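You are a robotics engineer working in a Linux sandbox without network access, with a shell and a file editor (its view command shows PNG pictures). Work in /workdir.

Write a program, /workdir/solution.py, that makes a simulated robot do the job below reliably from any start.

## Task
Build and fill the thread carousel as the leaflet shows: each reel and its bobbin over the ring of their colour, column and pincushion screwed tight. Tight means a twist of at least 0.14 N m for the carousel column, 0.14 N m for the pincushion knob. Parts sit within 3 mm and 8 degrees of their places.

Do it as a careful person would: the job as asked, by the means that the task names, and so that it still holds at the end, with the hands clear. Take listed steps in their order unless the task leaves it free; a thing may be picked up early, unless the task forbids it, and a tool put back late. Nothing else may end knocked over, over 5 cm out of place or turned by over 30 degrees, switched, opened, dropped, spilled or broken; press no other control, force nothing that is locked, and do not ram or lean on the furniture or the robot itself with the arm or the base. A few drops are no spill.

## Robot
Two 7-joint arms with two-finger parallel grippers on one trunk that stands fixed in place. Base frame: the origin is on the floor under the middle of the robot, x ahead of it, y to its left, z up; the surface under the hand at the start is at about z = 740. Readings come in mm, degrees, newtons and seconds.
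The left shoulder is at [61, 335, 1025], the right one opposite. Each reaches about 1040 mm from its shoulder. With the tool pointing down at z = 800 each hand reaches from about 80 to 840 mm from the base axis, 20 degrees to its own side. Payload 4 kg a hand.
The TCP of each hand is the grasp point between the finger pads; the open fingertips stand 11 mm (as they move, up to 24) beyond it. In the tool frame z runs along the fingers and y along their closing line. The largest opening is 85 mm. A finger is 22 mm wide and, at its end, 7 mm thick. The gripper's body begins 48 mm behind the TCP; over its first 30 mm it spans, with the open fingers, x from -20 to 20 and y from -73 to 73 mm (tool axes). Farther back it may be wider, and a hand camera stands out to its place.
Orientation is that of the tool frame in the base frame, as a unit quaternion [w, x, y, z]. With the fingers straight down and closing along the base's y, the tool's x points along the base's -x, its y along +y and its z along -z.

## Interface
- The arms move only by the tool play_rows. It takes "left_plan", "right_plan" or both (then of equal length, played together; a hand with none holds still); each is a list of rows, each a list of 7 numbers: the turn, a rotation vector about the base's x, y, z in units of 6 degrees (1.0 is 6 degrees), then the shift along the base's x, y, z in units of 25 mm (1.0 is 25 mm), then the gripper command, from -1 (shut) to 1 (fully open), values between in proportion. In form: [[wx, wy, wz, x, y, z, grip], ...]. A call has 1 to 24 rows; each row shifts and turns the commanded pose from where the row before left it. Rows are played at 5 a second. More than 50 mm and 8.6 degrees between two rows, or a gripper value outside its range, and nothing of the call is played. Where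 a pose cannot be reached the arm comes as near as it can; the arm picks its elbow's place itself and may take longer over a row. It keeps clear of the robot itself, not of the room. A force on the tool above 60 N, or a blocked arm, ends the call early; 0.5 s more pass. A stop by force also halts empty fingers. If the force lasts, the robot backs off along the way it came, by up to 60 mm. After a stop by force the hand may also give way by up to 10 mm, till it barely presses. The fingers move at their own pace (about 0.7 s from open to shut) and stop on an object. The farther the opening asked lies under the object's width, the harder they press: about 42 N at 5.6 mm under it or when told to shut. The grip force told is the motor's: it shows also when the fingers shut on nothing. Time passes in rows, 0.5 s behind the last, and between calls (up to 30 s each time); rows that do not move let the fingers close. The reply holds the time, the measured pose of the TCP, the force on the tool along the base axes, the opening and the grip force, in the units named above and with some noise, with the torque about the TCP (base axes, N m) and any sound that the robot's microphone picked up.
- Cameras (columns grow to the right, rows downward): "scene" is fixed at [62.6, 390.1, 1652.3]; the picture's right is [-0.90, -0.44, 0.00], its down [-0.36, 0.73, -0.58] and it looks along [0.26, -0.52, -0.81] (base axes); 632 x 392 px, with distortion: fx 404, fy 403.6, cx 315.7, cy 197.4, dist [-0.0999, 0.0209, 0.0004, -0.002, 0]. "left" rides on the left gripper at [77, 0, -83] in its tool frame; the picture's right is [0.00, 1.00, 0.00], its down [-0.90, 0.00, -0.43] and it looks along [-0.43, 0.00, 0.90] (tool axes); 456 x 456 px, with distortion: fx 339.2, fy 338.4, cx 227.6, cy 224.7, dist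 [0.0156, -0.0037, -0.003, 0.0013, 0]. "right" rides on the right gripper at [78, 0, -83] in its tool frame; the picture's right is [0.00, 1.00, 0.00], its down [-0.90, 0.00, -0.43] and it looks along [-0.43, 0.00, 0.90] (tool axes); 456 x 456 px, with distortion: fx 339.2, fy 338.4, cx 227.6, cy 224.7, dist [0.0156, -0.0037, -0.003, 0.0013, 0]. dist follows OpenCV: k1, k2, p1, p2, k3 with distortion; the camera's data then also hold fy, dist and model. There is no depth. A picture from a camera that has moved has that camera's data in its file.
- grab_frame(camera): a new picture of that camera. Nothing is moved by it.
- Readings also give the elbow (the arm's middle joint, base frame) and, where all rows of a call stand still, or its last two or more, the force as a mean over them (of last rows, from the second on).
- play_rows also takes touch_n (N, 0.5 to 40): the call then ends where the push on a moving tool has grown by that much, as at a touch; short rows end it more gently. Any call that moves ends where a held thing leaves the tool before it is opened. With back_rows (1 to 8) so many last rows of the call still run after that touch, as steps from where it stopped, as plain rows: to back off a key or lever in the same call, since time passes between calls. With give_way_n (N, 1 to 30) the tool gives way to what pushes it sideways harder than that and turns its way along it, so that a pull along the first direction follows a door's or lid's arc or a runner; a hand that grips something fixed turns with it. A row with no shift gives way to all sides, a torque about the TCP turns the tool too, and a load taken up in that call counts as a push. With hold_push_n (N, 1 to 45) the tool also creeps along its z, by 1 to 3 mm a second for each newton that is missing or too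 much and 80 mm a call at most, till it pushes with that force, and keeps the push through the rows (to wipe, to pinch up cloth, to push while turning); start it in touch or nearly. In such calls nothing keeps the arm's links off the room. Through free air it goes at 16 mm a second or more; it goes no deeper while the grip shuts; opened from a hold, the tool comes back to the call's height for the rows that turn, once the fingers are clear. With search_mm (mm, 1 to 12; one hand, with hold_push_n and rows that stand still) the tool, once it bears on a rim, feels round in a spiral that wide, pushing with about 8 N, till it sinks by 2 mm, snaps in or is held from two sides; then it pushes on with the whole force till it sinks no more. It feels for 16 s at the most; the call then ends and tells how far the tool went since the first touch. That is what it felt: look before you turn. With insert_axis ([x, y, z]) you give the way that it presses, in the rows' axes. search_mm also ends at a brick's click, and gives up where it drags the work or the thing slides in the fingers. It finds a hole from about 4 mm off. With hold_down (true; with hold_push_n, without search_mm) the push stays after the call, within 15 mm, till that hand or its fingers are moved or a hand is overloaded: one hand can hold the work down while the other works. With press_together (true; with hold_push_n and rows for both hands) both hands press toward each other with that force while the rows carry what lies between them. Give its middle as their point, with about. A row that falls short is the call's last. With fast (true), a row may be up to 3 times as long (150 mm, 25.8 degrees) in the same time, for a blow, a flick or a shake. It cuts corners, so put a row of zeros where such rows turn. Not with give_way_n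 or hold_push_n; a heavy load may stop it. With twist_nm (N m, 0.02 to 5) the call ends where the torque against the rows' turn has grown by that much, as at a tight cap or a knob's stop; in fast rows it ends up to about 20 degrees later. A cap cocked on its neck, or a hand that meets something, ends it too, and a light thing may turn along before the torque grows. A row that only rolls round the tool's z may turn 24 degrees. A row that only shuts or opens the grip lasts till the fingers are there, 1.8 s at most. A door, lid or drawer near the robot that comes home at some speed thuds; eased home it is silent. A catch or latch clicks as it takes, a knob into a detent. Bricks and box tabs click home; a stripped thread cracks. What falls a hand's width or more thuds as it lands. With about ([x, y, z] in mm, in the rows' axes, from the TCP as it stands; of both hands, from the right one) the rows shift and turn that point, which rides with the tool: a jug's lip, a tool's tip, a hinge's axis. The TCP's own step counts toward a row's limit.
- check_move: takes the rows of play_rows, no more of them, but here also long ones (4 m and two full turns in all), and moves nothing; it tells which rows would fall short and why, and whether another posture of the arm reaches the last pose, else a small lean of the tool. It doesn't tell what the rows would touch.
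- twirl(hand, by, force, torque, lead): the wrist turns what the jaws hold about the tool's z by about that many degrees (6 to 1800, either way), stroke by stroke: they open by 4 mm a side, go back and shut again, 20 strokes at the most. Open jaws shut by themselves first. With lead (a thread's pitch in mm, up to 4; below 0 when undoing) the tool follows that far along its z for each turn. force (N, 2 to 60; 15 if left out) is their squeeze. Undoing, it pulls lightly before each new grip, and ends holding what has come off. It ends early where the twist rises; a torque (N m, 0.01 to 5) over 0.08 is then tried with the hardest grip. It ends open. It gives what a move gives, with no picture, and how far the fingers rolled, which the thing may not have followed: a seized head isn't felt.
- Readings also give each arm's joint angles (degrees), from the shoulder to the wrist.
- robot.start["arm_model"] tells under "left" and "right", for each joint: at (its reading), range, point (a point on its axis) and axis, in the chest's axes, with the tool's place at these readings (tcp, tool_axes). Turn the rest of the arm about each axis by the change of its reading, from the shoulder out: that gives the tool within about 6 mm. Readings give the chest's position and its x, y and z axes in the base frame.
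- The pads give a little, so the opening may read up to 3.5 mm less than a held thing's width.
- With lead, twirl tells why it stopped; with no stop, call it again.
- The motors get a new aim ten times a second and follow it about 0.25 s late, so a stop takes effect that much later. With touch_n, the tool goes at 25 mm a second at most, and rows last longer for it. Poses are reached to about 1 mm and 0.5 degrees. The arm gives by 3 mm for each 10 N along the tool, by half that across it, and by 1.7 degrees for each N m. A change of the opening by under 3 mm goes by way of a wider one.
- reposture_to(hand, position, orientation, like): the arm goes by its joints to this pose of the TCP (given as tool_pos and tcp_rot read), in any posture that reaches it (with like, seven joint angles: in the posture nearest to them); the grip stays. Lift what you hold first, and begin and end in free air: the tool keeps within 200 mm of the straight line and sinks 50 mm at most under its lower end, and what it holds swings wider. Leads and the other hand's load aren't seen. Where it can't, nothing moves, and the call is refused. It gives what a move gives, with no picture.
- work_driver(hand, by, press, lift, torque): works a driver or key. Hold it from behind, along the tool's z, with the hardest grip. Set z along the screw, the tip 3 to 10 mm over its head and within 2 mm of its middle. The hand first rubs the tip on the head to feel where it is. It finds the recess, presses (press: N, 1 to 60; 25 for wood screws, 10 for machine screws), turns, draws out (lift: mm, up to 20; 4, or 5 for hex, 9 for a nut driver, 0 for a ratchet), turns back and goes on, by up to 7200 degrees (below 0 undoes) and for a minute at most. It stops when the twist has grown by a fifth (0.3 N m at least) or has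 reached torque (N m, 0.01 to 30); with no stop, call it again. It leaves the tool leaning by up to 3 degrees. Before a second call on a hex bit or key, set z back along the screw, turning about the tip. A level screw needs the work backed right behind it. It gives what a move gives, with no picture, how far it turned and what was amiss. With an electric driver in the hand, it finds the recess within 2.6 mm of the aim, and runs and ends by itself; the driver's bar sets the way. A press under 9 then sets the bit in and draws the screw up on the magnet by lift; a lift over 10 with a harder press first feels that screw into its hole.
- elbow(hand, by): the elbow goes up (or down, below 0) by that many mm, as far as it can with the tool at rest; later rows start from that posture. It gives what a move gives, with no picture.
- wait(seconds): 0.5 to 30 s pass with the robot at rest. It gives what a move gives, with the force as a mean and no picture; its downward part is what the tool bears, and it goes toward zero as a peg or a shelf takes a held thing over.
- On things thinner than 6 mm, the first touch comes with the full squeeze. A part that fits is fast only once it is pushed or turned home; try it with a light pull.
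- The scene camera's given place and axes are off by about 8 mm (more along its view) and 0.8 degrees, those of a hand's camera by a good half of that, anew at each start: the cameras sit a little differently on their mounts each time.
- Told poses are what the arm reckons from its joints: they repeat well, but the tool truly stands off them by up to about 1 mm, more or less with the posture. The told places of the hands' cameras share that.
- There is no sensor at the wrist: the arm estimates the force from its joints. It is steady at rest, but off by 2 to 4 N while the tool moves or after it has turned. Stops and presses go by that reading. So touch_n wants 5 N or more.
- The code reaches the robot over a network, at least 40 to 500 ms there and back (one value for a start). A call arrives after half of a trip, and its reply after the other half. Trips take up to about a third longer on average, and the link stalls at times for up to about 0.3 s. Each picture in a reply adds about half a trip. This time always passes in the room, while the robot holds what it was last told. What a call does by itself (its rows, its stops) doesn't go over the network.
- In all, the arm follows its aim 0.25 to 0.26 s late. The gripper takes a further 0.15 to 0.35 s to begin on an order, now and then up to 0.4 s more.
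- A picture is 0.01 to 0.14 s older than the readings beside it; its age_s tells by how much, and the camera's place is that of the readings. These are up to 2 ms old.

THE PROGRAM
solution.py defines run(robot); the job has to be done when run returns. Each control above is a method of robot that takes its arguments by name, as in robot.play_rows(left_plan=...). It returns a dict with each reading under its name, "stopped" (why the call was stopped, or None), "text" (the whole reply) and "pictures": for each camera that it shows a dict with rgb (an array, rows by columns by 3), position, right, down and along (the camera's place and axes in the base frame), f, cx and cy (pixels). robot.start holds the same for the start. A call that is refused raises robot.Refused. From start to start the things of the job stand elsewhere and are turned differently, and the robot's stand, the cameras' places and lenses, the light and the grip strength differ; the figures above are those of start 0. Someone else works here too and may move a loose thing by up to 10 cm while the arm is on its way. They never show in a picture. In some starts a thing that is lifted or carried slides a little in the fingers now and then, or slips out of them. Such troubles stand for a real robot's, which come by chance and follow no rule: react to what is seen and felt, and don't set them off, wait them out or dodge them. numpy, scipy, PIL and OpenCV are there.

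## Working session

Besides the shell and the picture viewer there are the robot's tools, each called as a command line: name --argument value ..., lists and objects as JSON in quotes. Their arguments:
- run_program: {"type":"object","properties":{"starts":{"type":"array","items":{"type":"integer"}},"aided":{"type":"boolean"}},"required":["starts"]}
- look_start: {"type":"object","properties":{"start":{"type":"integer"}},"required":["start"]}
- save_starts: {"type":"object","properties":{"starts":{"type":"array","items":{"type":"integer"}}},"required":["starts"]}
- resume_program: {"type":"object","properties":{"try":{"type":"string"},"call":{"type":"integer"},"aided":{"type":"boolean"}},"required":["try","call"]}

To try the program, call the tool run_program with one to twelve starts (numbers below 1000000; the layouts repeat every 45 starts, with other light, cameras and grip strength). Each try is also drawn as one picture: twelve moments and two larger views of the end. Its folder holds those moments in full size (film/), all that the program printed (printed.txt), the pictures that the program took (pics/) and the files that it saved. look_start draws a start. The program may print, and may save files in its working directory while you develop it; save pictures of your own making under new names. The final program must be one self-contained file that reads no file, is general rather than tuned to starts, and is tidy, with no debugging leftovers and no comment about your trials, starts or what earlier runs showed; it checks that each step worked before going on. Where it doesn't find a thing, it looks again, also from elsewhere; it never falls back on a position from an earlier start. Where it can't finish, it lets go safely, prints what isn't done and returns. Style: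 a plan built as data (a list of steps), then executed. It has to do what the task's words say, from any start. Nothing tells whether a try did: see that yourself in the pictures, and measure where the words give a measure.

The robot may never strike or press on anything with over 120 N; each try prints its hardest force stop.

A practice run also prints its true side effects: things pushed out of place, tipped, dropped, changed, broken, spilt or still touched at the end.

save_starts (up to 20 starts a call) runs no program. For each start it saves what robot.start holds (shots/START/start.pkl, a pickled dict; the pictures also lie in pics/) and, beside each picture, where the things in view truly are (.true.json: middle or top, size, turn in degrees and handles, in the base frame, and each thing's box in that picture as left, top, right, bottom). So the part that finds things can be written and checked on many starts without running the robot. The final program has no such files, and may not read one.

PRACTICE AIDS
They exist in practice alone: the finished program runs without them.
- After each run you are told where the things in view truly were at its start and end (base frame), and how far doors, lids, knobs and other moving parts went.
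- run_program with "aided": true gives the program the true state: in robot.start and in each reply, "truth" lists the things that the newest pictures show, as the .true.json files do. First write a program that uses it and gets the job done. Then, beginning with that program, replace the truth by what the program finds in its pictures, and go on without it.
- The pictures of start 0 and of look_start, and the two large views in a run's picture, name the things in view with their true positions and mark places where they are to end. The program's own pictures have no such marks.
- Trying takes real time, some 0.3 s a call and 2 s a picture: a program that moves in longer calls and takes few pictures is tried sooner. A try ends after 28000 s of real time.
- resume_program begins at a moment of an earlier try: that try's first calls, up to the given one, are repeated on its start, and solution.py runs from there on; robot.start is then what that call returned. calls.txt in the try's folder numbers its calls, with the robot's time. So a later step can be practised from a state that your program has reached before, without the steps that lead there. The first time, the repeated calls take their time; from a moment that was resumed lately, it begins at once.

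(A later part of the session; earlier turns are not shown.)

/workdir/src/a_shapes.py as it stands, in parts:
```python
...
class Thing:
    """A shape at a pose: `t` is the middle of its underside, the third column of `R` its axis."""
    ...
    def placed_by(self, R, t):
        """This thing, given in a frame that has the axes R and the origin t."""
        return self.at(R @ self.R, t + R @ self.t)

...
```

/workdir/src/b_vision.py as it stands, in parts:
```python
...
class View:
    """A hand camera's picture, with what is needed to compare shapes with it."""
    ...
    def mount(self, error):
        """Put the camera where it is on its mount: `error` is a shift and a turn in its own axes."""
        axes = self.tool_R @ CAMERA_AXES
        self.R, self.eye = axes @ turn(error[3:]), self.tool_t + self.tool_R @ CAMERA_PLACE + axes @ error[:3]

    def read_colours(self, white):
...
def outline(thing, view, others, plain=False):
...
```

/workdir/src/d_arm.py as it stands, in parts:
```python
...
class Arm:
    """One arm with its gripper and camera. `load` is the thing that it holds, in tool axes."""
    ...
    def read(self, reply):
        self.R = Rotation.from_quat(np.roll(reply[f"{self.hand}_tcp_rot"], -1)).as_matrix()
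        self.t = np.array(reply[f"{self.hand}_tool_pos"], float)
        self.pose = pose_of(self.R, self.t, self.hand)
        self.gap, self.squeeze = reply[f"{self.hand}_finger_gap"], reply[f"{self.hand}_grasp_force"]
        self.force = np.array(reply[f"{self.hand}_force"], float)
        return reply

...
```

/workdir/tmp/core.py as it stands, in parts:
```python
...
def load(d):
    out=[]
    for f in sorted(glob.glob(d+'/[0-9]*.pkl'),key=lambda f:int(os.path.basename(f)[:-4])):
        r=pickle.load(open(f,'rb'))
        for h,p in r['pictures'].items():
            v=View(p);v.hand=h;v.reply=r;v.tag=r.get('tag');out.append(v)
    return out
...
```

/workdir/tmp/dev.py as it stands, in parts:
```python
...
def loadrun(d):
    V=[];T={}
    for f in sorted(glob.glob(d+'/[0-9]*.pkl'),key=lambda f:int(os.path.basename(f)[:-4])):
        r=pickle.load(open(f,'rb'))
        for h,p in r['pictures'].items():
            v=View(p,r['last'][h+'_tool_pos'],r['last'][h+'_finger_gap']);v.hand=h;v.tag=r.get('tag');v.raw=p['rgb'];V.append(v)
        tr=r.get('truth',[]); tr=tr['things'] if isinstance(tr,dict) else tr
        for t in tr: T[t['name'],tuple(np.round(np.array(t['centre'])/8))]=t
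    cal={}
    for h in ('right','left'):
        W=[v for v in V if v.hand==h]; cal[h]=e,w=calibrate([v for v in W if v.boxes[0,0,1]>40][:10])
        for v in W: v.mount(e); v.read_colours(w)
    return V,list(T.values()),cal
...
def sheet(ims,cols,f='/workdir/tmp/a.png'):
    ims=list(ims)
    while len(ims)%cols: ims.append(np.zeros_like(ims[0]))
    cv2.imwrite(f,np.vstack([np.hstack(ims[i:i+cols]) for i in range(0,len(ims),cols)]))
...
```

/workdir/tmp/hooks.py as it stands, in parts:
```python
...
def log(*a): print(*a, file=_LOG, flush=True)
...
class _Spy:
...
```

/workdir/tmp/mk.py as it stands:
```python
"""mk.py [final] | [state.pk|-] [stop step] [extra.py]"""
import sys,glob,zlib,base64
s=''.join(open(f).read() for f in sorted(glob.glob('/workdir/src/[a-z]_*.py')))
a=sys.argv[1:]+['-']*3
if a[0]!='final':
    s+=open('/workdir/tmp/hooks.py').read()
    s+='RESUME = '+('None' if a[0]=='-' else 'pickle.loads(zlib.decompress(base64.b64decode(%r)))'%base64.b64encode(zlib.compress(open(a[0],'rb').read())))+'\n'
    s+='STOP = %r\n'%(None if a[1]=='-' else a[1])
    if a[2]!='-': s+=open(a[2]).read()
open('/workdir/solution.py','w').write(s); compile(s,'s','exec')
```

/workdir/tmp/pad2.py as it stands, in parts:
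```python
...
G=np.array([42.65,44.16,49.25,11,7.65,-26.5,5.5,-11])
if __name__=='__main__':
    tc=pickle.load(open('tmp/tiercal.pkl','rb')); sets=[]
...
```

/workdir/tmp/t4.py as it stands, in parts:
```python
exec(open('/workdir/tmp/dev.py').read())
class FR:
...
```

```bash
cd /workdir; sed -n '/^== washer/,$p' runs/013_start0/log.txt | grep -v '^      err' | cut -c1-260
```

```text
== washer after call 28 at 45s
  choose (<washer [245.8 -86.  740. ] tilt 0.0 s 1.16>, washer) -> ([left cost 0.6 pick [245.8 -86.  764.3   0.    0.    0. ] 0.2 place [404.3 -57.3 783.3   0.   -0.    0. ] 0.1], True)  cpu 0.0
    #29 56s play_ l  n1 [330.2, 503.0, 1040.1] F [-1.0, 5.4, 4.9] Tz -0.01 g 85.3 0.1  
    #31 60s play_ l  n16 [243.7, -81.4, 809.4] F [-1.3, 4.7, 4.9] Tz 0.03 g 85.3 0.0  
  update (<washer [245.4 -84.8 740. ] tilt 0.0 s 1.11>, (v32), 14) -> None  cpu 0.0
  choose (<washer [245.4 -84.8 740. ] tilt 0.0 s 1.11>, washer, left) -> ([left cost 0.4 pick [245.4 -84.8 764.3   0.   -0.  -75. ] 0.0 place [404.3 -57.3 783.3   0.   -0.  -75. ] 0.1], True)  cpu 0.0
    #34 61s play_ l  n1 [244.9, -84.9, 790.6] F [-0.9, 4.9, 5.5] Tz 0.15 g 85.3 0.0  
  update (<washer [245.5 -85.1 740. ] tilt 0.0 s 1.17>, (v32, v35), 5) -> None  cpu 0.1
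  choose (<washer [245.5 -85.1 740. ] tilt 0.0 s 1.17>, washer, left) -> ([left cost 0.3 pick [245.5 -85.1 764.3   0.    0.  -75. ] 0.0 place [404.3 -57.3 783.3   0.   -0.  -75. ] 0.0], True)  cpu 0.0
    #36 63s play_ l  n1 [244.9, -84.7, 790.7] F [-0.6, 4.9, 5.4] Tz 0.1 g 40.0 0.0  
    #37 64s play_ l  n2 [245.6, -84.7, 776.5] F [-0.8, 3.6, 5.6] Tz 0.21 g 40.0 0.1  
    #38 65s play_ l {'touch_n': 7} n3 [246.0, -85.4, 764.2] F [0.4, 1.3, -0.8] Tz -0.25 g 40.0 0.0  
    #39 67s play_ l  n1 [245.8, -85.4, 764.4] F [0.2, 0.8, -0.1] Tz -0.29 g 31.9 25.3  
    #40 68s play_ l  n3 [245.5, -85.0, 789.3] F [-1.0, 1.0, 0.3] Tz -0.29 g 31.9 25.2  
  take (<washer [245.5 -85.1 740. ] tilt 0.0 s 1.17>, [left cost 0.3 pick [245.5 -85.1 764.3   0.    0.  -75. ] 0.0 place [404.3 -57.3 783.3   0.   -0.  -75. ] 0.0]) -> None <washer [-0.6 -0.  24.4] tilt 179.6 s 1.17> cpu 0.0
    #42 70s play_ l  n7 [404.7, -57.3, 878.3] F [-0.4, 1.4, -0.9] Tz -0.24 g 31.9 25.1  
  check_load (left, v43) -> None <washer [-0.7 -0.1 24.8] tilt 179.8 s 0.86>[  0.2   0.1 -57.3] cpu 0.1
  follow_carousel ((v43), washer, (<washer [404.6 -56.8 853.5] tilt 0.3 s 0.86>)) -> True <foot [404.9 -56.  740. ] tilt 0.0 s 0.97> spin 2.6 cpu 0.0
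    #44 72s play_ l  n4 [404.7, -56.5, 838.0] F [0.2, 0.3, 0.8] Tz -0.14 g 31.9 25.6  
    #45 73s play_ l {'touch_n': 6} n3 [405.4, -56.6, 828.2] F [-0.9, 1.1, -1.9] Tz -0.06 g 31.9 25.8  
    #46 76s play_ l {'touch_n': 6} n10 [404.7, -56.0, 784.4] F [-0.2, 0.5, 1.7] Tz 0.25 g 31.9 25.8 stopped in row 10 (left hand): the force on the tool changed by as much as was asked; the commanded pose now lies on the row's line, as far along as the tool go
  insert ([left cost 0.3 pick [245.5 -85.1 764.3   0.    0.  -75. ] 0.0 place [404.3 -57.3 783.3   0.   -0.  -75. ] 0.0], washer) -> None off [-0.2  0.5  0.6] cpu 0.2
    #47 77s play_ l  n1 [403.9, -56.4, 784.2] F [1.1, -0.3, 1.8] Tz 0.07 g 40.3 0.1  
    #48 78s play_ l  n3 [403.8, -56.5, 810.7] F [1.5, 1.0, 1.3] Tz 0.0 g 40.3 0.1  
    #49 80s play_ l  n1 [403.9, -56.5, 810.5] F [1.6, 1.3, 1.5] Tz 0.06 g 85.3 0.0  
  follow_carousel ((v50), washer) -> True <foot [404.  -55.7 740. ] tilt 0.0 s 0.97> spin 2.6 cpu 0.0
  is_seated (left, <washer [403.4 -55.4 758.8] tilt 0.8 s 1.10>, washer) -> True  cpu 0.1
== large tier after call 50 at 80s
  choose (<large tier [291.6 152.6 749. ] tilt 0.0 s 1.15>, large tier) -> ([right cost 0.4 pick [291.6 152.6 789.3  -0.   -0.    0. ] 0.2 place [404.  -55.7 804.    0.   -0.   -0. ] 0.1], True)  cpu 0.1
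    #51 81s play_ r  n1 [329.2, -503.0, 1039.9] F [3.5, 2.7, 2.4] Tz -0.35 g 85.3 0.0  
    #52 85s play_ l  n15 [330.7, 503.1, 1040.0] F [0.6, 1.0, 2.1] Tz 0.16 g 85.3 0.0  
    #53 90s repos l  n0 [329.8, 502.5, 1040.2] F [1.2, 1.7, 3.0] Tz 0.0 g 85.3 0.1  
    #55 94s play_ r  n12 [400.4, -63.2, 869.4] F [2.4, 2.3, 1.6] Tz -0.34 g 85.3 0.0  
    #58 96s play_ r  n9 [396.2, -55.5, 870.1] F [3.8, 2.6, 2.4] Tz -0.34 g 85.3 0.0  
  follow_carousel ((v56, v59), large tier) -> True <foot [403.8 -57.1 740. ] tilt 0.0 s 0.97> spin 2.6 cpu 0.0
    #61 99s play_ r  n10 [298.6, 173.7, 891.1] F [2.3, 1.1, 0.9] Tz -0.33 g 85.3 0.0  
  update (<large tier [291.1 151.9 749. ] tilt 0.0 s 1.12>, (v62), 14) -> None  cpu 1.0
  choose (<large tier [291.1 151.9 749. ] tilt 0.0 s 1.12>, large tier, right) -> ([right cost 0.3 pick [291.1 151.9 789.3   0.   -0.   75. ] 0.0 place [403.8 -57.1 804.    0.   -0.   75. ] 0.1], True)  cpu 0.0
    #64 102s play_ r  n2 [291.0, 153.1, 824.2] F [2.9, 2.3, 2.0] Tz -0.4 g 85.3 0.2  
  update (<large tier [290.9 152.  749. ] tilt 0.0 s 1.18>, (v62, v65), 5) -> None  cpu 1.9
  choose (<large tier [290.9 152.  749. ] tilt 0.0 s 1.18>, large tier, right) -> ([right cost 0.2 pick [290.9 152.  789.3   0.   -0.   75. ] 0.0 place [403.8 -57.1 804.    0.   -0.   75. ] 0.1], True)  cpu 0.0
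    #66 105s play_ r  n1 [291.1, 153.1, 823.4] F [3.8, 2.6, 2.1] Tz -0.44 g 40.0 0.1  
    #67 106s play_ r  n2 [290.7, 151.8, 810.3] F [2.4, 2.3, 1.6] Tz -0.33 g 40.0 0.0  
    #68 108s play_ r {'touch_n': 7} n5 [290.9, 151.8, 789.4] F [0.4, -0.4, 0.0] Tz -0.03 g 40.0 0.0  
    #69 109s play_ r  n1 [290.8, 151.8, 789.2] F [0.9, -0.6, 0.3] Tz -0.02 g 31.6 31.9  
    #70 110s play_ r  n3 [290.9, 151.9, 814.9] F [0.6, 0.6, -3.2] Tz -0.13 g 31.6 31.4  
  take (<large tier [290.9 152.  749. ] tilt 0.0 s 1.18>, [right cost 0.2 pick [290.9 152.  789.3   0.   -0.   75. ] 0.0 place [403.8 -57.1 804.    0.   -0.   75. ] 0.1]) -> None <large tier [-0.  -0.  40.2] tilt 179.7 s 1.18> cpu 0.0
    #72 114s play_ r  n12 [404.0, -56.8, 859.9] F [0.4, -0.4, -2.4] Tz 0.05 g 31.6 31.7  
  check_load (right, v73) -> None <large tier [-0.3  0.1 40.8] tilt 179.6 s 0.99>[  0.4  -0.1 -57.3] cpu 0.1
    #74 114s play_ r  n1 [404.1, -56.9, 854.7] F [0.5, -1.1, -1.9] Tz 0.04 g 31.6 31.4  
    #75 116s play_ r {'touch_n': 6} n3 [403.2, -57.6, 843.8] F [0.2, 1.6, -2.2] Tz -0.01 g 31.6 32.4  
    #76 118s play_ r {'touch_n': 6} n9 [403.8, -56.7, 805.5] F [-0.9, -1.5, -2.1] Tz 0.14 g 31.6 31.8 stopped in row 9 (right hand): the force on the tool changed by as much as was asked; the commanded pose now lies on the row's line, as far along as the tool 
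  insert ([right cost 0.2 pick [290.9 152.  789.3   0.   -0.   75. ] 0.0 place [403.8 -57.1 804.    0.   -0.   75. ] 0.1], large tier) -> None off [0.2 0.5 1. ] cpu 0.2
    #77 119s play_ r  n1 [404.0, -56.4, 805.5] F [-0.6, -1.5, -0.2] Tz 0.01 g 40.0 0.1  
    #78 121s play_ r  n4 [404.1, -57.2, 840.2] F [-0.2, -1.1, -0.5] Tz 0.06 g 40.0 0.1  
    #79 122s play_ r  n1 [404.1, -57.1, 840.2] F [-0.4, -1.1, -0.4] Tz 0.07 g 85.3 0.1  
  follow_carousel ((v80), large tier) -> False <foot [403.8 -57.1 740. ] tilt 0.0 s 0.97> spin 2.6 cpu 0.0
  is_seated (right, <large tier [404.2 -57.1 764.5] tilt 0.2 s 1.08>, large tier) -> True  cpu 0.1
== column after call 80 at 122s
  choose (<column [472.5 154.4 749. ] tilt 0.0 s 0.76>, column) -> ([right cost 0.2 pick [472.5 154.4 835.7   0.   -0.   75. ] 0.0 place [403.7 -57.1 881.7   0.   -0.   75. ] 0.1], True)  cpu 0.1
    #81 123s play_ r  n1 [404.1, -57.1, 840.2] F [-0.4, -1.5, -0.5] Tz 0.04 g 85.3 0.0  
    #83 126s play_ r  n10 [486.7, 156.5, 914.9] F [-0.2, -1.3, -1.3] Tz -0.14 g 85.3 0.0  
  update (<column [471.8 153.9 749. ] tilt 0.0 s 0.68>, (v84), 14) -> None  cpu 0.4
  choose (<column [471.8 153.9 749. ] tilt 0.0 s 0.68>, column, right) -> ([right cost 0.3 pick [471.8 153.9 835.7   0.    0.   15. ] 0.1 place [403.7 -57.1 881.7   0.   -0.   15. ] 0.1], True)  cpu 0.0
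    #86 128s play_ r  n2 [471.1, 154.3, 913.8] F [1.0, -0.3, -0.2] Tz -0.03 g 85.3 0.1  
  update (<column [471.9 153.8 749. ] tilt 0.0 s 0.68>, (v84, v87), 5) -> None  cpu 0.6
  choose (<column [471.9 153.8 749. ] tilt 0.0 s 0.68>, column, right) -> ([right cost 0.2 pick [471.9 153.8 835.7   0.   -0.   15. ] 0.0 place [403.7 -57.1 881.7   0.   -0.   15. ] 0.0], True)  cpu 0.0
    #88 130s play_ r  n1 [471.0, 153.4, 913.6] F [0.8, -0.4, -0.6] Tz -0.06 g 35.7 0.0  
    #89 131s play_ r  n2 [471.9, 154.3, 899.2] F [0.9, 0.1, -0.1] Tz 0.04 g 35.7 0.0  
    #90 134s play_ r {'touch_n': 7} n13 [472.0, 153.6, 835.6] F [-0.7, -1.0, -0.7] Tz -0.11 g 35.7 0.1  
    #91 135s play_ r  n1 [471.4, 154.3, 835.9] F [-0.4, -0.6, 0.1] Tz -0.14 g 25.2 20.1  
    #92 136s play_ r  n3 [472.0, 154.5, 861.4] F [-0.5, 0.1, -1.7] Tz -0.18 g 25.2 19.9  
  take (<column [471.9 153.8 749. ] tilt 0.0 s 0.68>, [right cost 0.2 pick [471.9 153.8 835.7   0.   -0.   15. ] 0.0 place [403.7 -57.1 881.7   0.   -0.   15. ] 0.0]) -> None <column [-0.2 -0.  86.9] tilt 179.7 s 0.68> cpu 0.0
    #94 139s play_ r  n8 [403.5, -57.9, 934.7] F [0.1, 0.7, -0.7] Tz -0.12 g 25.2 19.2  
  check_load (right, v95) -> None <column [-0.2  0.4 86.5] tilt 179.4 s 0.82>[  0.4  -0.4 -57.3] cpu 0.1
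  follow_carousel ((v95), column, (<column [403.2 -58.2 848.2] tilt 0.5 s 0.82>)) -> True <foot [403.9 -57.4 740. ] tilt 0.0 s 0.97> spin 22.1 cpu 0.0
    #96 140s play_ r  n4 [404.0, -57.9, 899.7] F [0.1, 0.0, -1.5] Tz 0.07 g 25.2 20.0  
    #97 142s play_ r {'touch_n': 6} n3 [404.2, -57.4, 889.3] F [-0.2, 0.4, 1.6] Tz -0.06 g 25.2 19.2  
    #98 143s play_ r {'touch_n': 6} n3 [403.9, -57.1, 887.5] F [-0.1, 0.0, -0.6] Tz -0.06 g 25.2 19.9 stopped in row 3 (right hand): the force on the tool changed by as much as was asked; the commanded pose now lies on the row's line, as far along as the tool 
  insert ([right cost 0.2 pick [471.9 153.8 835.7   0.   -0.   15. ] 0.0 place [403.7 -57.1 881.7   0.   -0.   15. ] 0.0], column) -> None off [0.1 0.9 6. ] cpu 0.2
    #99 208s twirl r {'by': 1800, 'force': 20, 'torque': 0.2, 'lead': 1.25} n0 [403.2, -57.0, 886.0] F [-1.7, -2.7, -2.5] Tz 0.21 g 38.0 0.0  ['fingers rolled: 910.0', 'strokes: 6']
    #100 261s twirl r {'by': 1800, 'force': 20, 'torque': 0.2, 'lead': 1.25} n0 [403.0, -57.0, 884.4] F [-1.4, -1.4, -2.3] Tz 0.05 g 38.0 0.0 the twist at the wrist rose to the torque asked for ['fingers rolled: 502.0', 'strokes: 5']
  screw (right, column) -> None  cpu 0.1
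    #101 262s play_ r  n1 [403.0, -57.0, 884.4] F [-1.3, -1.1, -2.4] Tz 0.06 g 35.1 0.0  
    #102 264s play_ r  n8 [403.5, -56.8, 961.7] F [-1.5, -1.1, -1.7] Tz 0.03 g 35.1 0.1  
    #103 266s play_ r  n1 [403.3, -57.1, 961.4] F [-2.0, -0.6, -1.3] Tz 0.07 g 84.7 0.1  
  follow_carousel ((v104), column) -> True <foot [403.8 -57.1 740. ] tilt 0.0 s 0.97> spin 22.0 cpu 0.0
  is_seated (right, <column [403.8 -57.7 795.3] tilt 0.6 s 0.71>, column) -> True  cpu 0.1
== green peg after call 104 at 266s
  choose (<peg [ 509.8 -232.6  748.7] tilt 0.3 s 1.04>, green peg) -> ([right cost 1.0 pick [ 509.5 -232.9  830.     0.3   -0.2   15. ] 0.4 place [461.7 -33.8 847.9   0.   -0.   30. ] 0.4], True)  cpu 0.3
    #105 268s play_ r  n1 [403.3, -57.1, 961.4] F [-2.2, -0.7, -1.3] Tz 0.07 g 84.7 0.4  
    #107 270s play_ r  n6 [512.7, -237.3, 881.1] F [-1.3, 0.1, -1.4] Tz 0.1 g 84.7 0.0  
  update (<peg [ 508.4 -232.3  748.7] tilt 0.3 s 1.00>, (v108), 14) -> None  cpu 0.0
  choose (<peg [ 508.4 -232.3  748.7] tilt 0.3 s 1.00>, green peg, right) -> ([right cost 0.8 pick [ 508.2 -232.7  830.     0.3   -0.2  -45. ] 0.2 place [461.7 -33.8 847.9   0.   -0.  -30. ] 0.3], True)  cpu 0.0
    #110 271s play_ r  n2 [507.6, -232.2, 879.0] F [-1.3, 0.0, -0.8] Tz -0.1 g 84.7 0.0  
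  update (<peg [ 508.2 -232.2  748.7] tilt 0.3 s 1.07>, (v108, v111), 5) -> None  cpu 0.0
  choose (<peg [ 508.2 -232.2  748.7] tilt 0.3 s 1.07>, green peg, right) -> ([right cost 0.6 pick [ 508.1 -232.7  830.     0.3   -0.1  -45. ] 0.1 place [461.7 -33.8 847.9   0.   -0.  -30. ] 0.3], True)  cpu 0.0
    #112 273s play_ r  n1 [507.8, -232.5, 878.8] F [-1.8, -0.5, -1.0] Tz -0.08 g 13.6 0.1  
    #113 274s play_ r  n2 [507.8, -232.6, 864.6] F [-0.6, -0.1, -0.4] Tz 0.03 g 13.6 0.1  
    #114 276s play_ r {'touch_n': 7} n7 [507.9, -232.6, 830.2] F [-0.2, 0.9, -0.4] Tz -0.06 g 13.6 0.0  
    #115 277s play_ r  n1 [508.0, -232.6, 830.4] F [-0.1, 0.6, 0.1] Tz -0.08 g 5.2 39.3  
    #116 278s play_ r  n3 [508.4, -232.6, 855.9] F [0.8, 0.0, -0.9] Tz -0.12 g 5.2 39.6  
  take (<peg [ 508.2 -232.2  748.7] tilt 0.3 s 1.07>, [right cost 0.6 pick [ 508.1 -232.7  830.     0.3   -0.1  -45. ] 0.1 place [461.7 -33.8 847.9   0.   -0.  -30. ] 0.3]) -> None <peg [-0.1  0.  81.7] tilt 179.9 s 1.07> cpu 0.0
    #118 281s play_ r  n10 [461.2, -33.3, 876.2] F [0.2, 0.2, -0.5] Tz -0.15 g 5.2 39.9  
  check_load (right, v119) -> None <peg [-0.5  0.2 81.7] tilt 179.9 s 0.64>[  0.1  -0.1 -57.3] cpu 0.0
  follow_carousel ((v119), green peg, (<peg [460.5 -33.  794.5] tilt 0.2 s 0.64>)) -> True <large tier [404.3 -57.2 764.5] tilt 0.2 s 1.08> spin 22.1 cpu 0.1
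    #120 282s play_ r  n1 [461.7, -34.4, 866.9] F [-0.6, -0.2, -1.1] Tz -0.06 g 5.2 39.7  
    #121 283s play_ r {'touch_n': 6} n3 [462.2, -34.0, 857.8] F [-1.1, -0.2, 5.2] Tz -0.01 g 5.2 39.7  
    #122 284s play_ r {'touch_n': 6} n3 [462.1, -33.8, 857.0] F [0.1, 0.6, -1.5] Tz -0.02 g 5.2 39.6 stopped in row 3 (right hand): the force on the tool changed by as much as was asked; the commanded pose now lies on the row's line, as far along as the tool g
    #123 302s play_ r {'hold_push_n': 9, 'search_mm': 4, 'insert_axis': [0, 0, -1]} n3 [461.2, -33.8, 845.5] F [-1.1, -1.0, 7.8] Tz 0.02 g 5.2 39.5  ['the right tool went since the first touch: [-0.5, 0.5, -1.9]']
  insert ([right cost 0.6 pick [ 508.1 -232.7  830.     0.3   -0.1  -45. ] 0.1 place [461.7 -33.8 847.9   0.   -0.  -30. ] 0.3], green peg) -> None off [-0.2 -0.1 -2.9] cpu 0.2
    #124 304s play_ r  n1 [461.1, -34.1, 845.9] F [0.4, 0.6, -0.4] Tz -0.01 g 13.9 0.1  
    #125 305s play_ r  n5 [460.9, -32.2, 890.4] F [-0.5, -1.4, -2.1] Tz 0.01 g 13.9 0.1  
    #126 307s play_ r  n1 [461.4, -32.9, 889.7] F [0.3, 0.2, -1.0] Tz -0.01 g 85.3 0.1  
  follow_carousel ((v127), green peg) -> True <large tier [403.6 -57.3 764.5] tilt 0.2 s 1.08> spin 22.5 cpu 0.0
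  is_seated (right, <peg [455.2 -30.6 766. ] tilt 1.6 s 0.79>, green peg) -> False  cpu 0.1
```

```bash
cd /workdir; cat > tmp/v.py <<'E'
"""v.py rundir n[:half[:cx:cy]] ... : pictures with the state's outlines (state of the NEXT picture if n is followed by +)"""
exec(open('/workdir/tmp/dev.py').read())
def loadpic(d,n):
    r=pickle.load(open(f'{d}/{n}.pkl','rb')); (h,p),=r['pictures'].items(); st=r['state']; k=int(h=='left')
    v=View(p,r['last'][h+'_tool_pos'],r['last'][h+'_finger_gap']); v.hand=h; v.n=n; v.truth=r['truth']
    if st['cams'][k]: v.mount(st['cams'][k][0]); v.read_colours(st['cams'][k][1])
    v.things=[Thing(*t) for t in st['things']]; v.mounted={a:v.things[i] for a,i in st['mounted'].items()}; v.mats=[Thing(*t) for t in st['mats']]
    v.load=st['loads'][k] and Thing(*st['loads'][k]).placed_by(v.tool_R,v.tool_t); return v
def draw(v,things,half=228,c=(228,228),size=456):
    k=size/2/half; c=np.array(c,float)
    im=cv2.warpAffine(v.rgb[:,:,::-1].astype(np.uint8),np.array([[k,0,(half-c[0])*k],[0,k,(half-c[1])*k]]),(size,size),flags=cv2.INTER_CUBIC)
    for t in things:
        for u in outline(t,v,[o for o in things if o is not t]).pixels: cv2.circle(im,tuple(np.round((u-c+half)*k).astype(int)),0,(255,0,255),-1)
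    cv2.putText(im,str(v.n),(2,14),0,.5,(0,255,255)); return im
if __name__=='__main__' and sys.argv[0].endswith('/v.py'):
    ims=[]
    for a in sys.argv[2:]:
        bare=a.endswith('b'); a=[int(x) for x in a.rstrip('b').split(':')]; v=loadpic(sys.argv[1],a[0])
        ims.append(draw(v,[] if bare else v.things+[v.load]*bool(v.load),*(a[1:2]),*([a[2:]] if a[2:] else [])))
    sheet(ims,min(3,len(ims)))
E
python3 tmp/v.py runs/013_start0 87 95 104 119 119:70:228:240 127
grep '^      err' runs/013_start0/log.txt | tr -d '[]' | awk '{print $2,$3,$4}' | python3 -c "
import sys,numpy as np
e=np.loadtxt(sys.stdin);print(len(e),e.mean(0).round(2),e.std(0).round(2),[round(np.corrcoef(e[1:,k],e[:-1,k])[0,1],2) for k in range(3)])"; grep -m1 'stopped in row' runs/013_start0/log.txt | cut -c120-
```

```text
44 [-0.05  0.1  -0.1 ] [0.6  0.57 0.72] [np.float64(-0.4), np.float64(-0.36), np.float64(-0.24)]
left hand): the force on the tool changed by as much as was asked; the commanded pose now lies on the row's line, as far along as the tool got 
```

View /workdir/tmp/a.png

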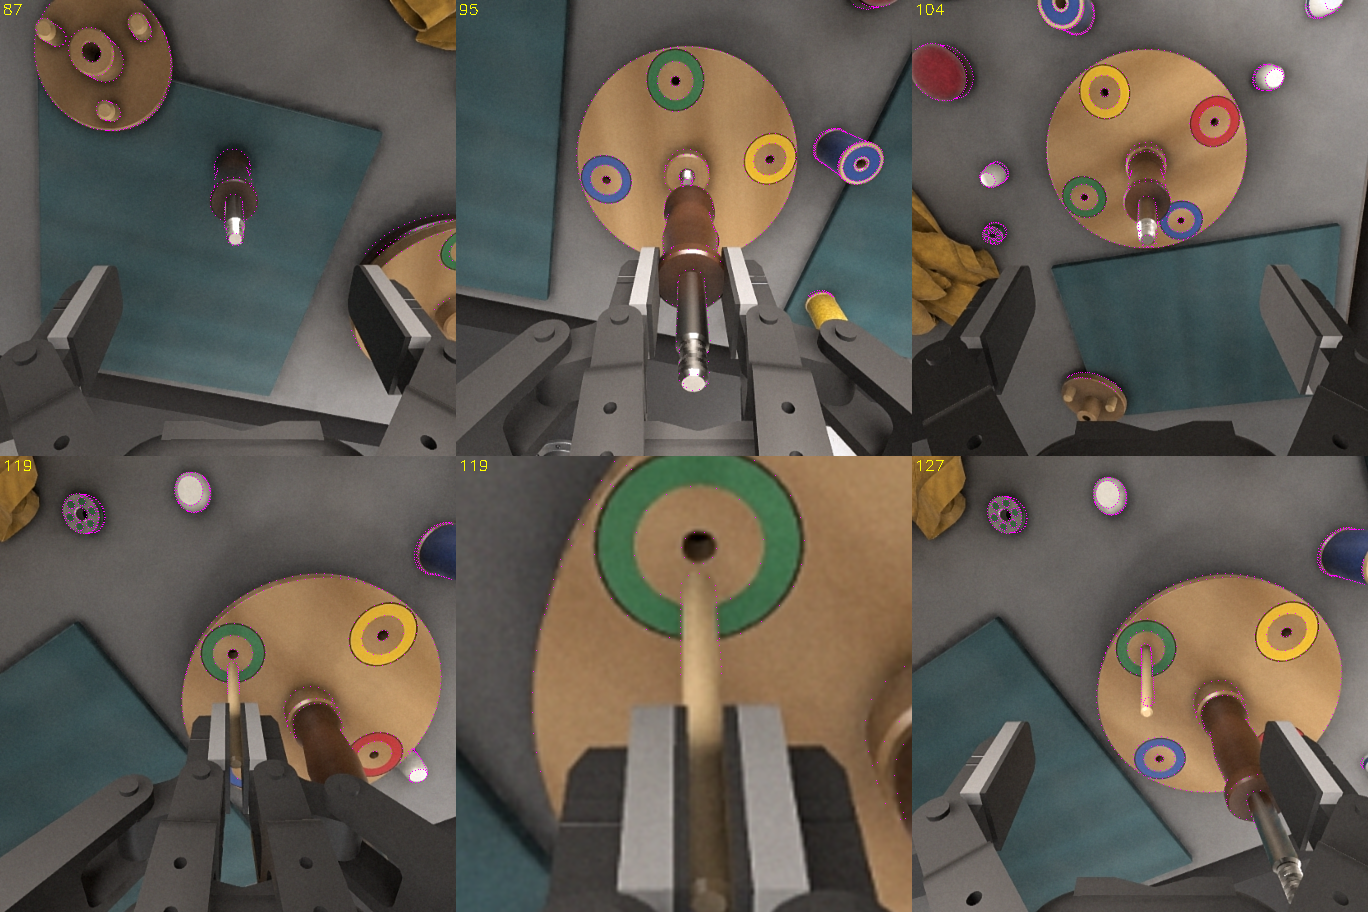

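```bash
cd /workdir; cat > tmp/x1.py <<'E'
def run(robot):
    spy=_Spy(robot); a=Arm(spy,'right')
    def tr():
        r=robot.grab_frame(camera='scene'); log([(t['name'][-8:],t['centre'],t['yaw']) for t in r['truth'] if 'foot' in t['name'] or 'large' in t['name'] or 'column' in t['name']])
    tr()
    for tq in (0.14,0.2,0.3,0.45,0.7):
        a.read(spy.twirl(hand='right',by=120,force=20,torque=tq,lead=1.5)); log(a.pose); tr()
E
python3 tmp/mk.py - - tmp/x1.py
```

```text
(no output)
```

resume_program --try "013_start0" --call 100 --aided true

```text
start 0: the program ran to its end; ended at 326 s after 11 calls; force stops 0; side effects: none; picture: runs/014_start0/film.png
truly, at the start (base frame, mm): carousel foot middle [404.0, -57.0, 774.0], turned -179.0 degrees; nylon bearing washer middle [245.0, -86.0, 742.0], turned 61.0 degrees; large carousel tier middle [291.0, 152.0, 764.0], turned 22.0 degrees; small carousel tier middle [523.0, 255.0, 765.0], turned 169.0 degrees; wooden reel peg middle [509.0, -233.0, 791.0], turned -90.0 degrees; cotton reel middle [327.0, -501.0, 767.0], turned -86.0 degrees; steel bobbin middle [477.0, -320.0, 755.0], turned 92.0 degrees; wooden reel peg middle [509.0, -293.0, 791.0], turned -90.0 degrees; cotton reel middle [294.0, -226.0, 776.0], turned 126.0 degrees; steel bobbin middle [474.0, -373.0, 755.0], turned -62.0 degrees; wooden reel peg middle [509.0, -353.0, 791.0], turned -90.0 degrees; cotton reel middle [228.0, -459.0, 767.0], turned 48.0 degrees; steel bobbin middle [571.0, 3.0, 746.0], turned -107.0 degrees; wooden reel peg middle [509.0, -413.0, 791.0], turned -90.0 degrees; cotton reel middle [443.0, -172.0, 767.0], turned 51.0 degrees; steel bobbin middle [470.0, -241.0, 755.0], turned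 -88.0 degrees
truly, at the end (base frame, mm): carousel foot middle [404.0, -57.0, 774.0], turned 180.0 degrees; large carousel tier middle [404.0, -57.0, 780.0], turned 21.0 degrees; small carousel tier middle [523.0, 255.0, 765.0], turned 169.0 degrees; cotton reel middle [327.0, -501.0, 767.0], turned -86.0 degrees; cotton reel middle [228.0, -459.0, 767.0], turned 48.0 degrees; steel bobbin middle [571.0, 3.0, 746.0], turned -107.0 degrees; cotton reel middle [443.0, -172.0, 767.0], turned 51.0 degrees; china thimble middle [297.0, -103.0, 752.0], turned 139.0 degrees; china thimble middle [548.0, -58.0, 752.0], turned -74.0 degrees; china thimble middle [257.0, -148.0, 752.0], turned 61.0 degrees; carousel column middle [404.0, -57.0, 855.0], turned -90.0 degrees; pincushion knob middle [557.0, -147.0, 757.0], turned 90.0 degrees; tier board middle [372.0, 173.0, 744.0], turned -89.0 degrees; reel board middle [397.0, -323.0, 752.0], turned -90.0 degrees; yellow t-shirt middle [684.0, 13.0, 772.0], its own corners (two of the hem, then the upper outer ends) [[763.0, 18.0, 741.0], [691.0, 9.0, 741.0], [635.0, 111.0, 741.0], [739.0, -64.0, 741.0]], the middle of its top edge [600.0, 36.0, 745.0], 20% lying open
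```

```bash
cd /workdir; d=$(ls -d runs/* | tail -1); echo $d; cut -c1-330 $d/log.txt
```

```text
runs/014_start0
[('sel foot', [404.0, -57.0, 774.0], -179.0), ('sel tier', [404.0, -57.0, 780.0], 22.0)]
    #1 273s twirl r {'by': 120, 'force': 20, 'torque': 0.14, 'lead': 1.5} n0 [403.0, -56.8, 884.5] F [-1.7, -1.3, -1.7] Tz -0.11 g 38.0 0.2 the twist at the wrist rose to the torque asked for ['fingers rolled: 1.0', 'strokes: 2']
[403.  -56.8 884.5  -0.2  -1.  -99.5]
[('sel foot', [404.0, -57.0, 774.0], -179.0), ('sel tier', [404.0, -57.0, 780.0], 22.0)]
    #2 285s twirl r {'by': 120, 'force': 20, 'torque': 0.2, 'lead': 1.5} n0 [403.1, -56.4, 884.5] F [-1.3, -1.0, -1.7] Tz -0.08 g 38.0 0.1 the twist at the wrist rose to the torque asked for ['fingers rolled: 2.0', 'strokes: 2']
[ 403.1  -56.4  884.5   -0.2   -1.  -101.2]
[('sel foot', [404.0, -57.0, 774.0], -179.0), ('sel tier', [404.0, -57.0, 780.0], 22.0)]
    #3 296s twirl r {'by': 120, 'force': 20, 'torque': 0.3, 'lead': 1.5} n0 [403.1, -56.4, 884.8] F [-1.2, -2.2, -2.3] Tz 0.1 g 38.0 0.1 the twist at the wrist rose to the torque asked for ['fingers rolled: 2.0', 'strokes: 2']
[ 403.1  -56.4  884.8   -0.1   -0.8 -106.6]
[('sel foot', [404.0, -57.0, 774.0], -180.0), ('sel tier', [404.0, -57.0, 780.0], 21.0)]
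    #4 309s twirl r {'by': 120, 'force': 20, 'torque': 0.45, 'lead': 1.5} n0 [403.3, -56.2, 884.8] F [-1.1, -1.7, -1.8] Tz 0.07 g 38.3 0.1 the twist at the wrist rose to the torque asked for ['fingers rolled: 1.0', 'strokes: 2']
[ 403.3  -56.2  884.8   -0.2   -0.7 -109.6]
[('sel foot', [404.0, -57.0, 774.0], 180.0), ('sel tier', [404.0, -57.0, 780.0], 21.0)]
    #5 326s twirl r {'by': 120, 'force': 20, 'torque': 0.7, 'lead': 1.5} n0 [404.3, -56.6, 885.9] F [-2.8, -2.3, -2.2] Tz 0.31 g 38.0 0.0  ['fingers rolled: 120.0', 'strokes: 2']
[404.3 -56.6 885.9  -0.3  -0.5 191.6]
[('sel foot', [404.0, -57.0, 774.0], 180.0), ('sel tier', [404.0, -57.0, 780.0], 21.0)]
```

```bash
cd /workdir; python3 - <<'E'
import pickle,glob
seen={}
for n in (50,80,104,127):
    for t in pickle.load(open(f'runs/013_start0/{n}.pkl','rb'))['truth']:
        seen[t['name']+str(t['foot_top_z'])]=(t['centre'],t['size'],t['tilt'])
for k,v in seen.items():
    if 'cotton' not in k and 'bobbin' not in k: print(k,v)
E
```

```text
carousel foot[740.0, 808.0] ([404.0, -57.0, 774.0], [150.0, 150.0, 68.0], 0)
nylon bearing washer[760.0, 765.0] ([403.0, -57.0, 762.0], [32.0, 32.0, 5.0], 0)
large carousel tier[749.0, 779.0] ([291.0, 152.0, 764.0], [164.0, 164.0, 30.0], 0)
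wooden reel peg[749.0, 833.0] ([509.0, -413.0, 791.0], [6.0, 6.0, 84.0], 0)
china thimble[740.0, 765.0] ([297.0, -103.0, 752.0], [20.0, 19.0, 25.0], 0)
large carousel tier[765.0, 795.0] ([404.0, -57.0, 780.0], [164.0, 164.0, 30.0], 0)
small carousel tier[738.0, 791.0] ([523.0, 255.0, 765.0], [88.0, 88.0, 32.0], 12)
wooden reel peg[768.0, 852.0] ([460.0, -32.0, 810.0], [6.0, 6.0, 84.0], 2)
```

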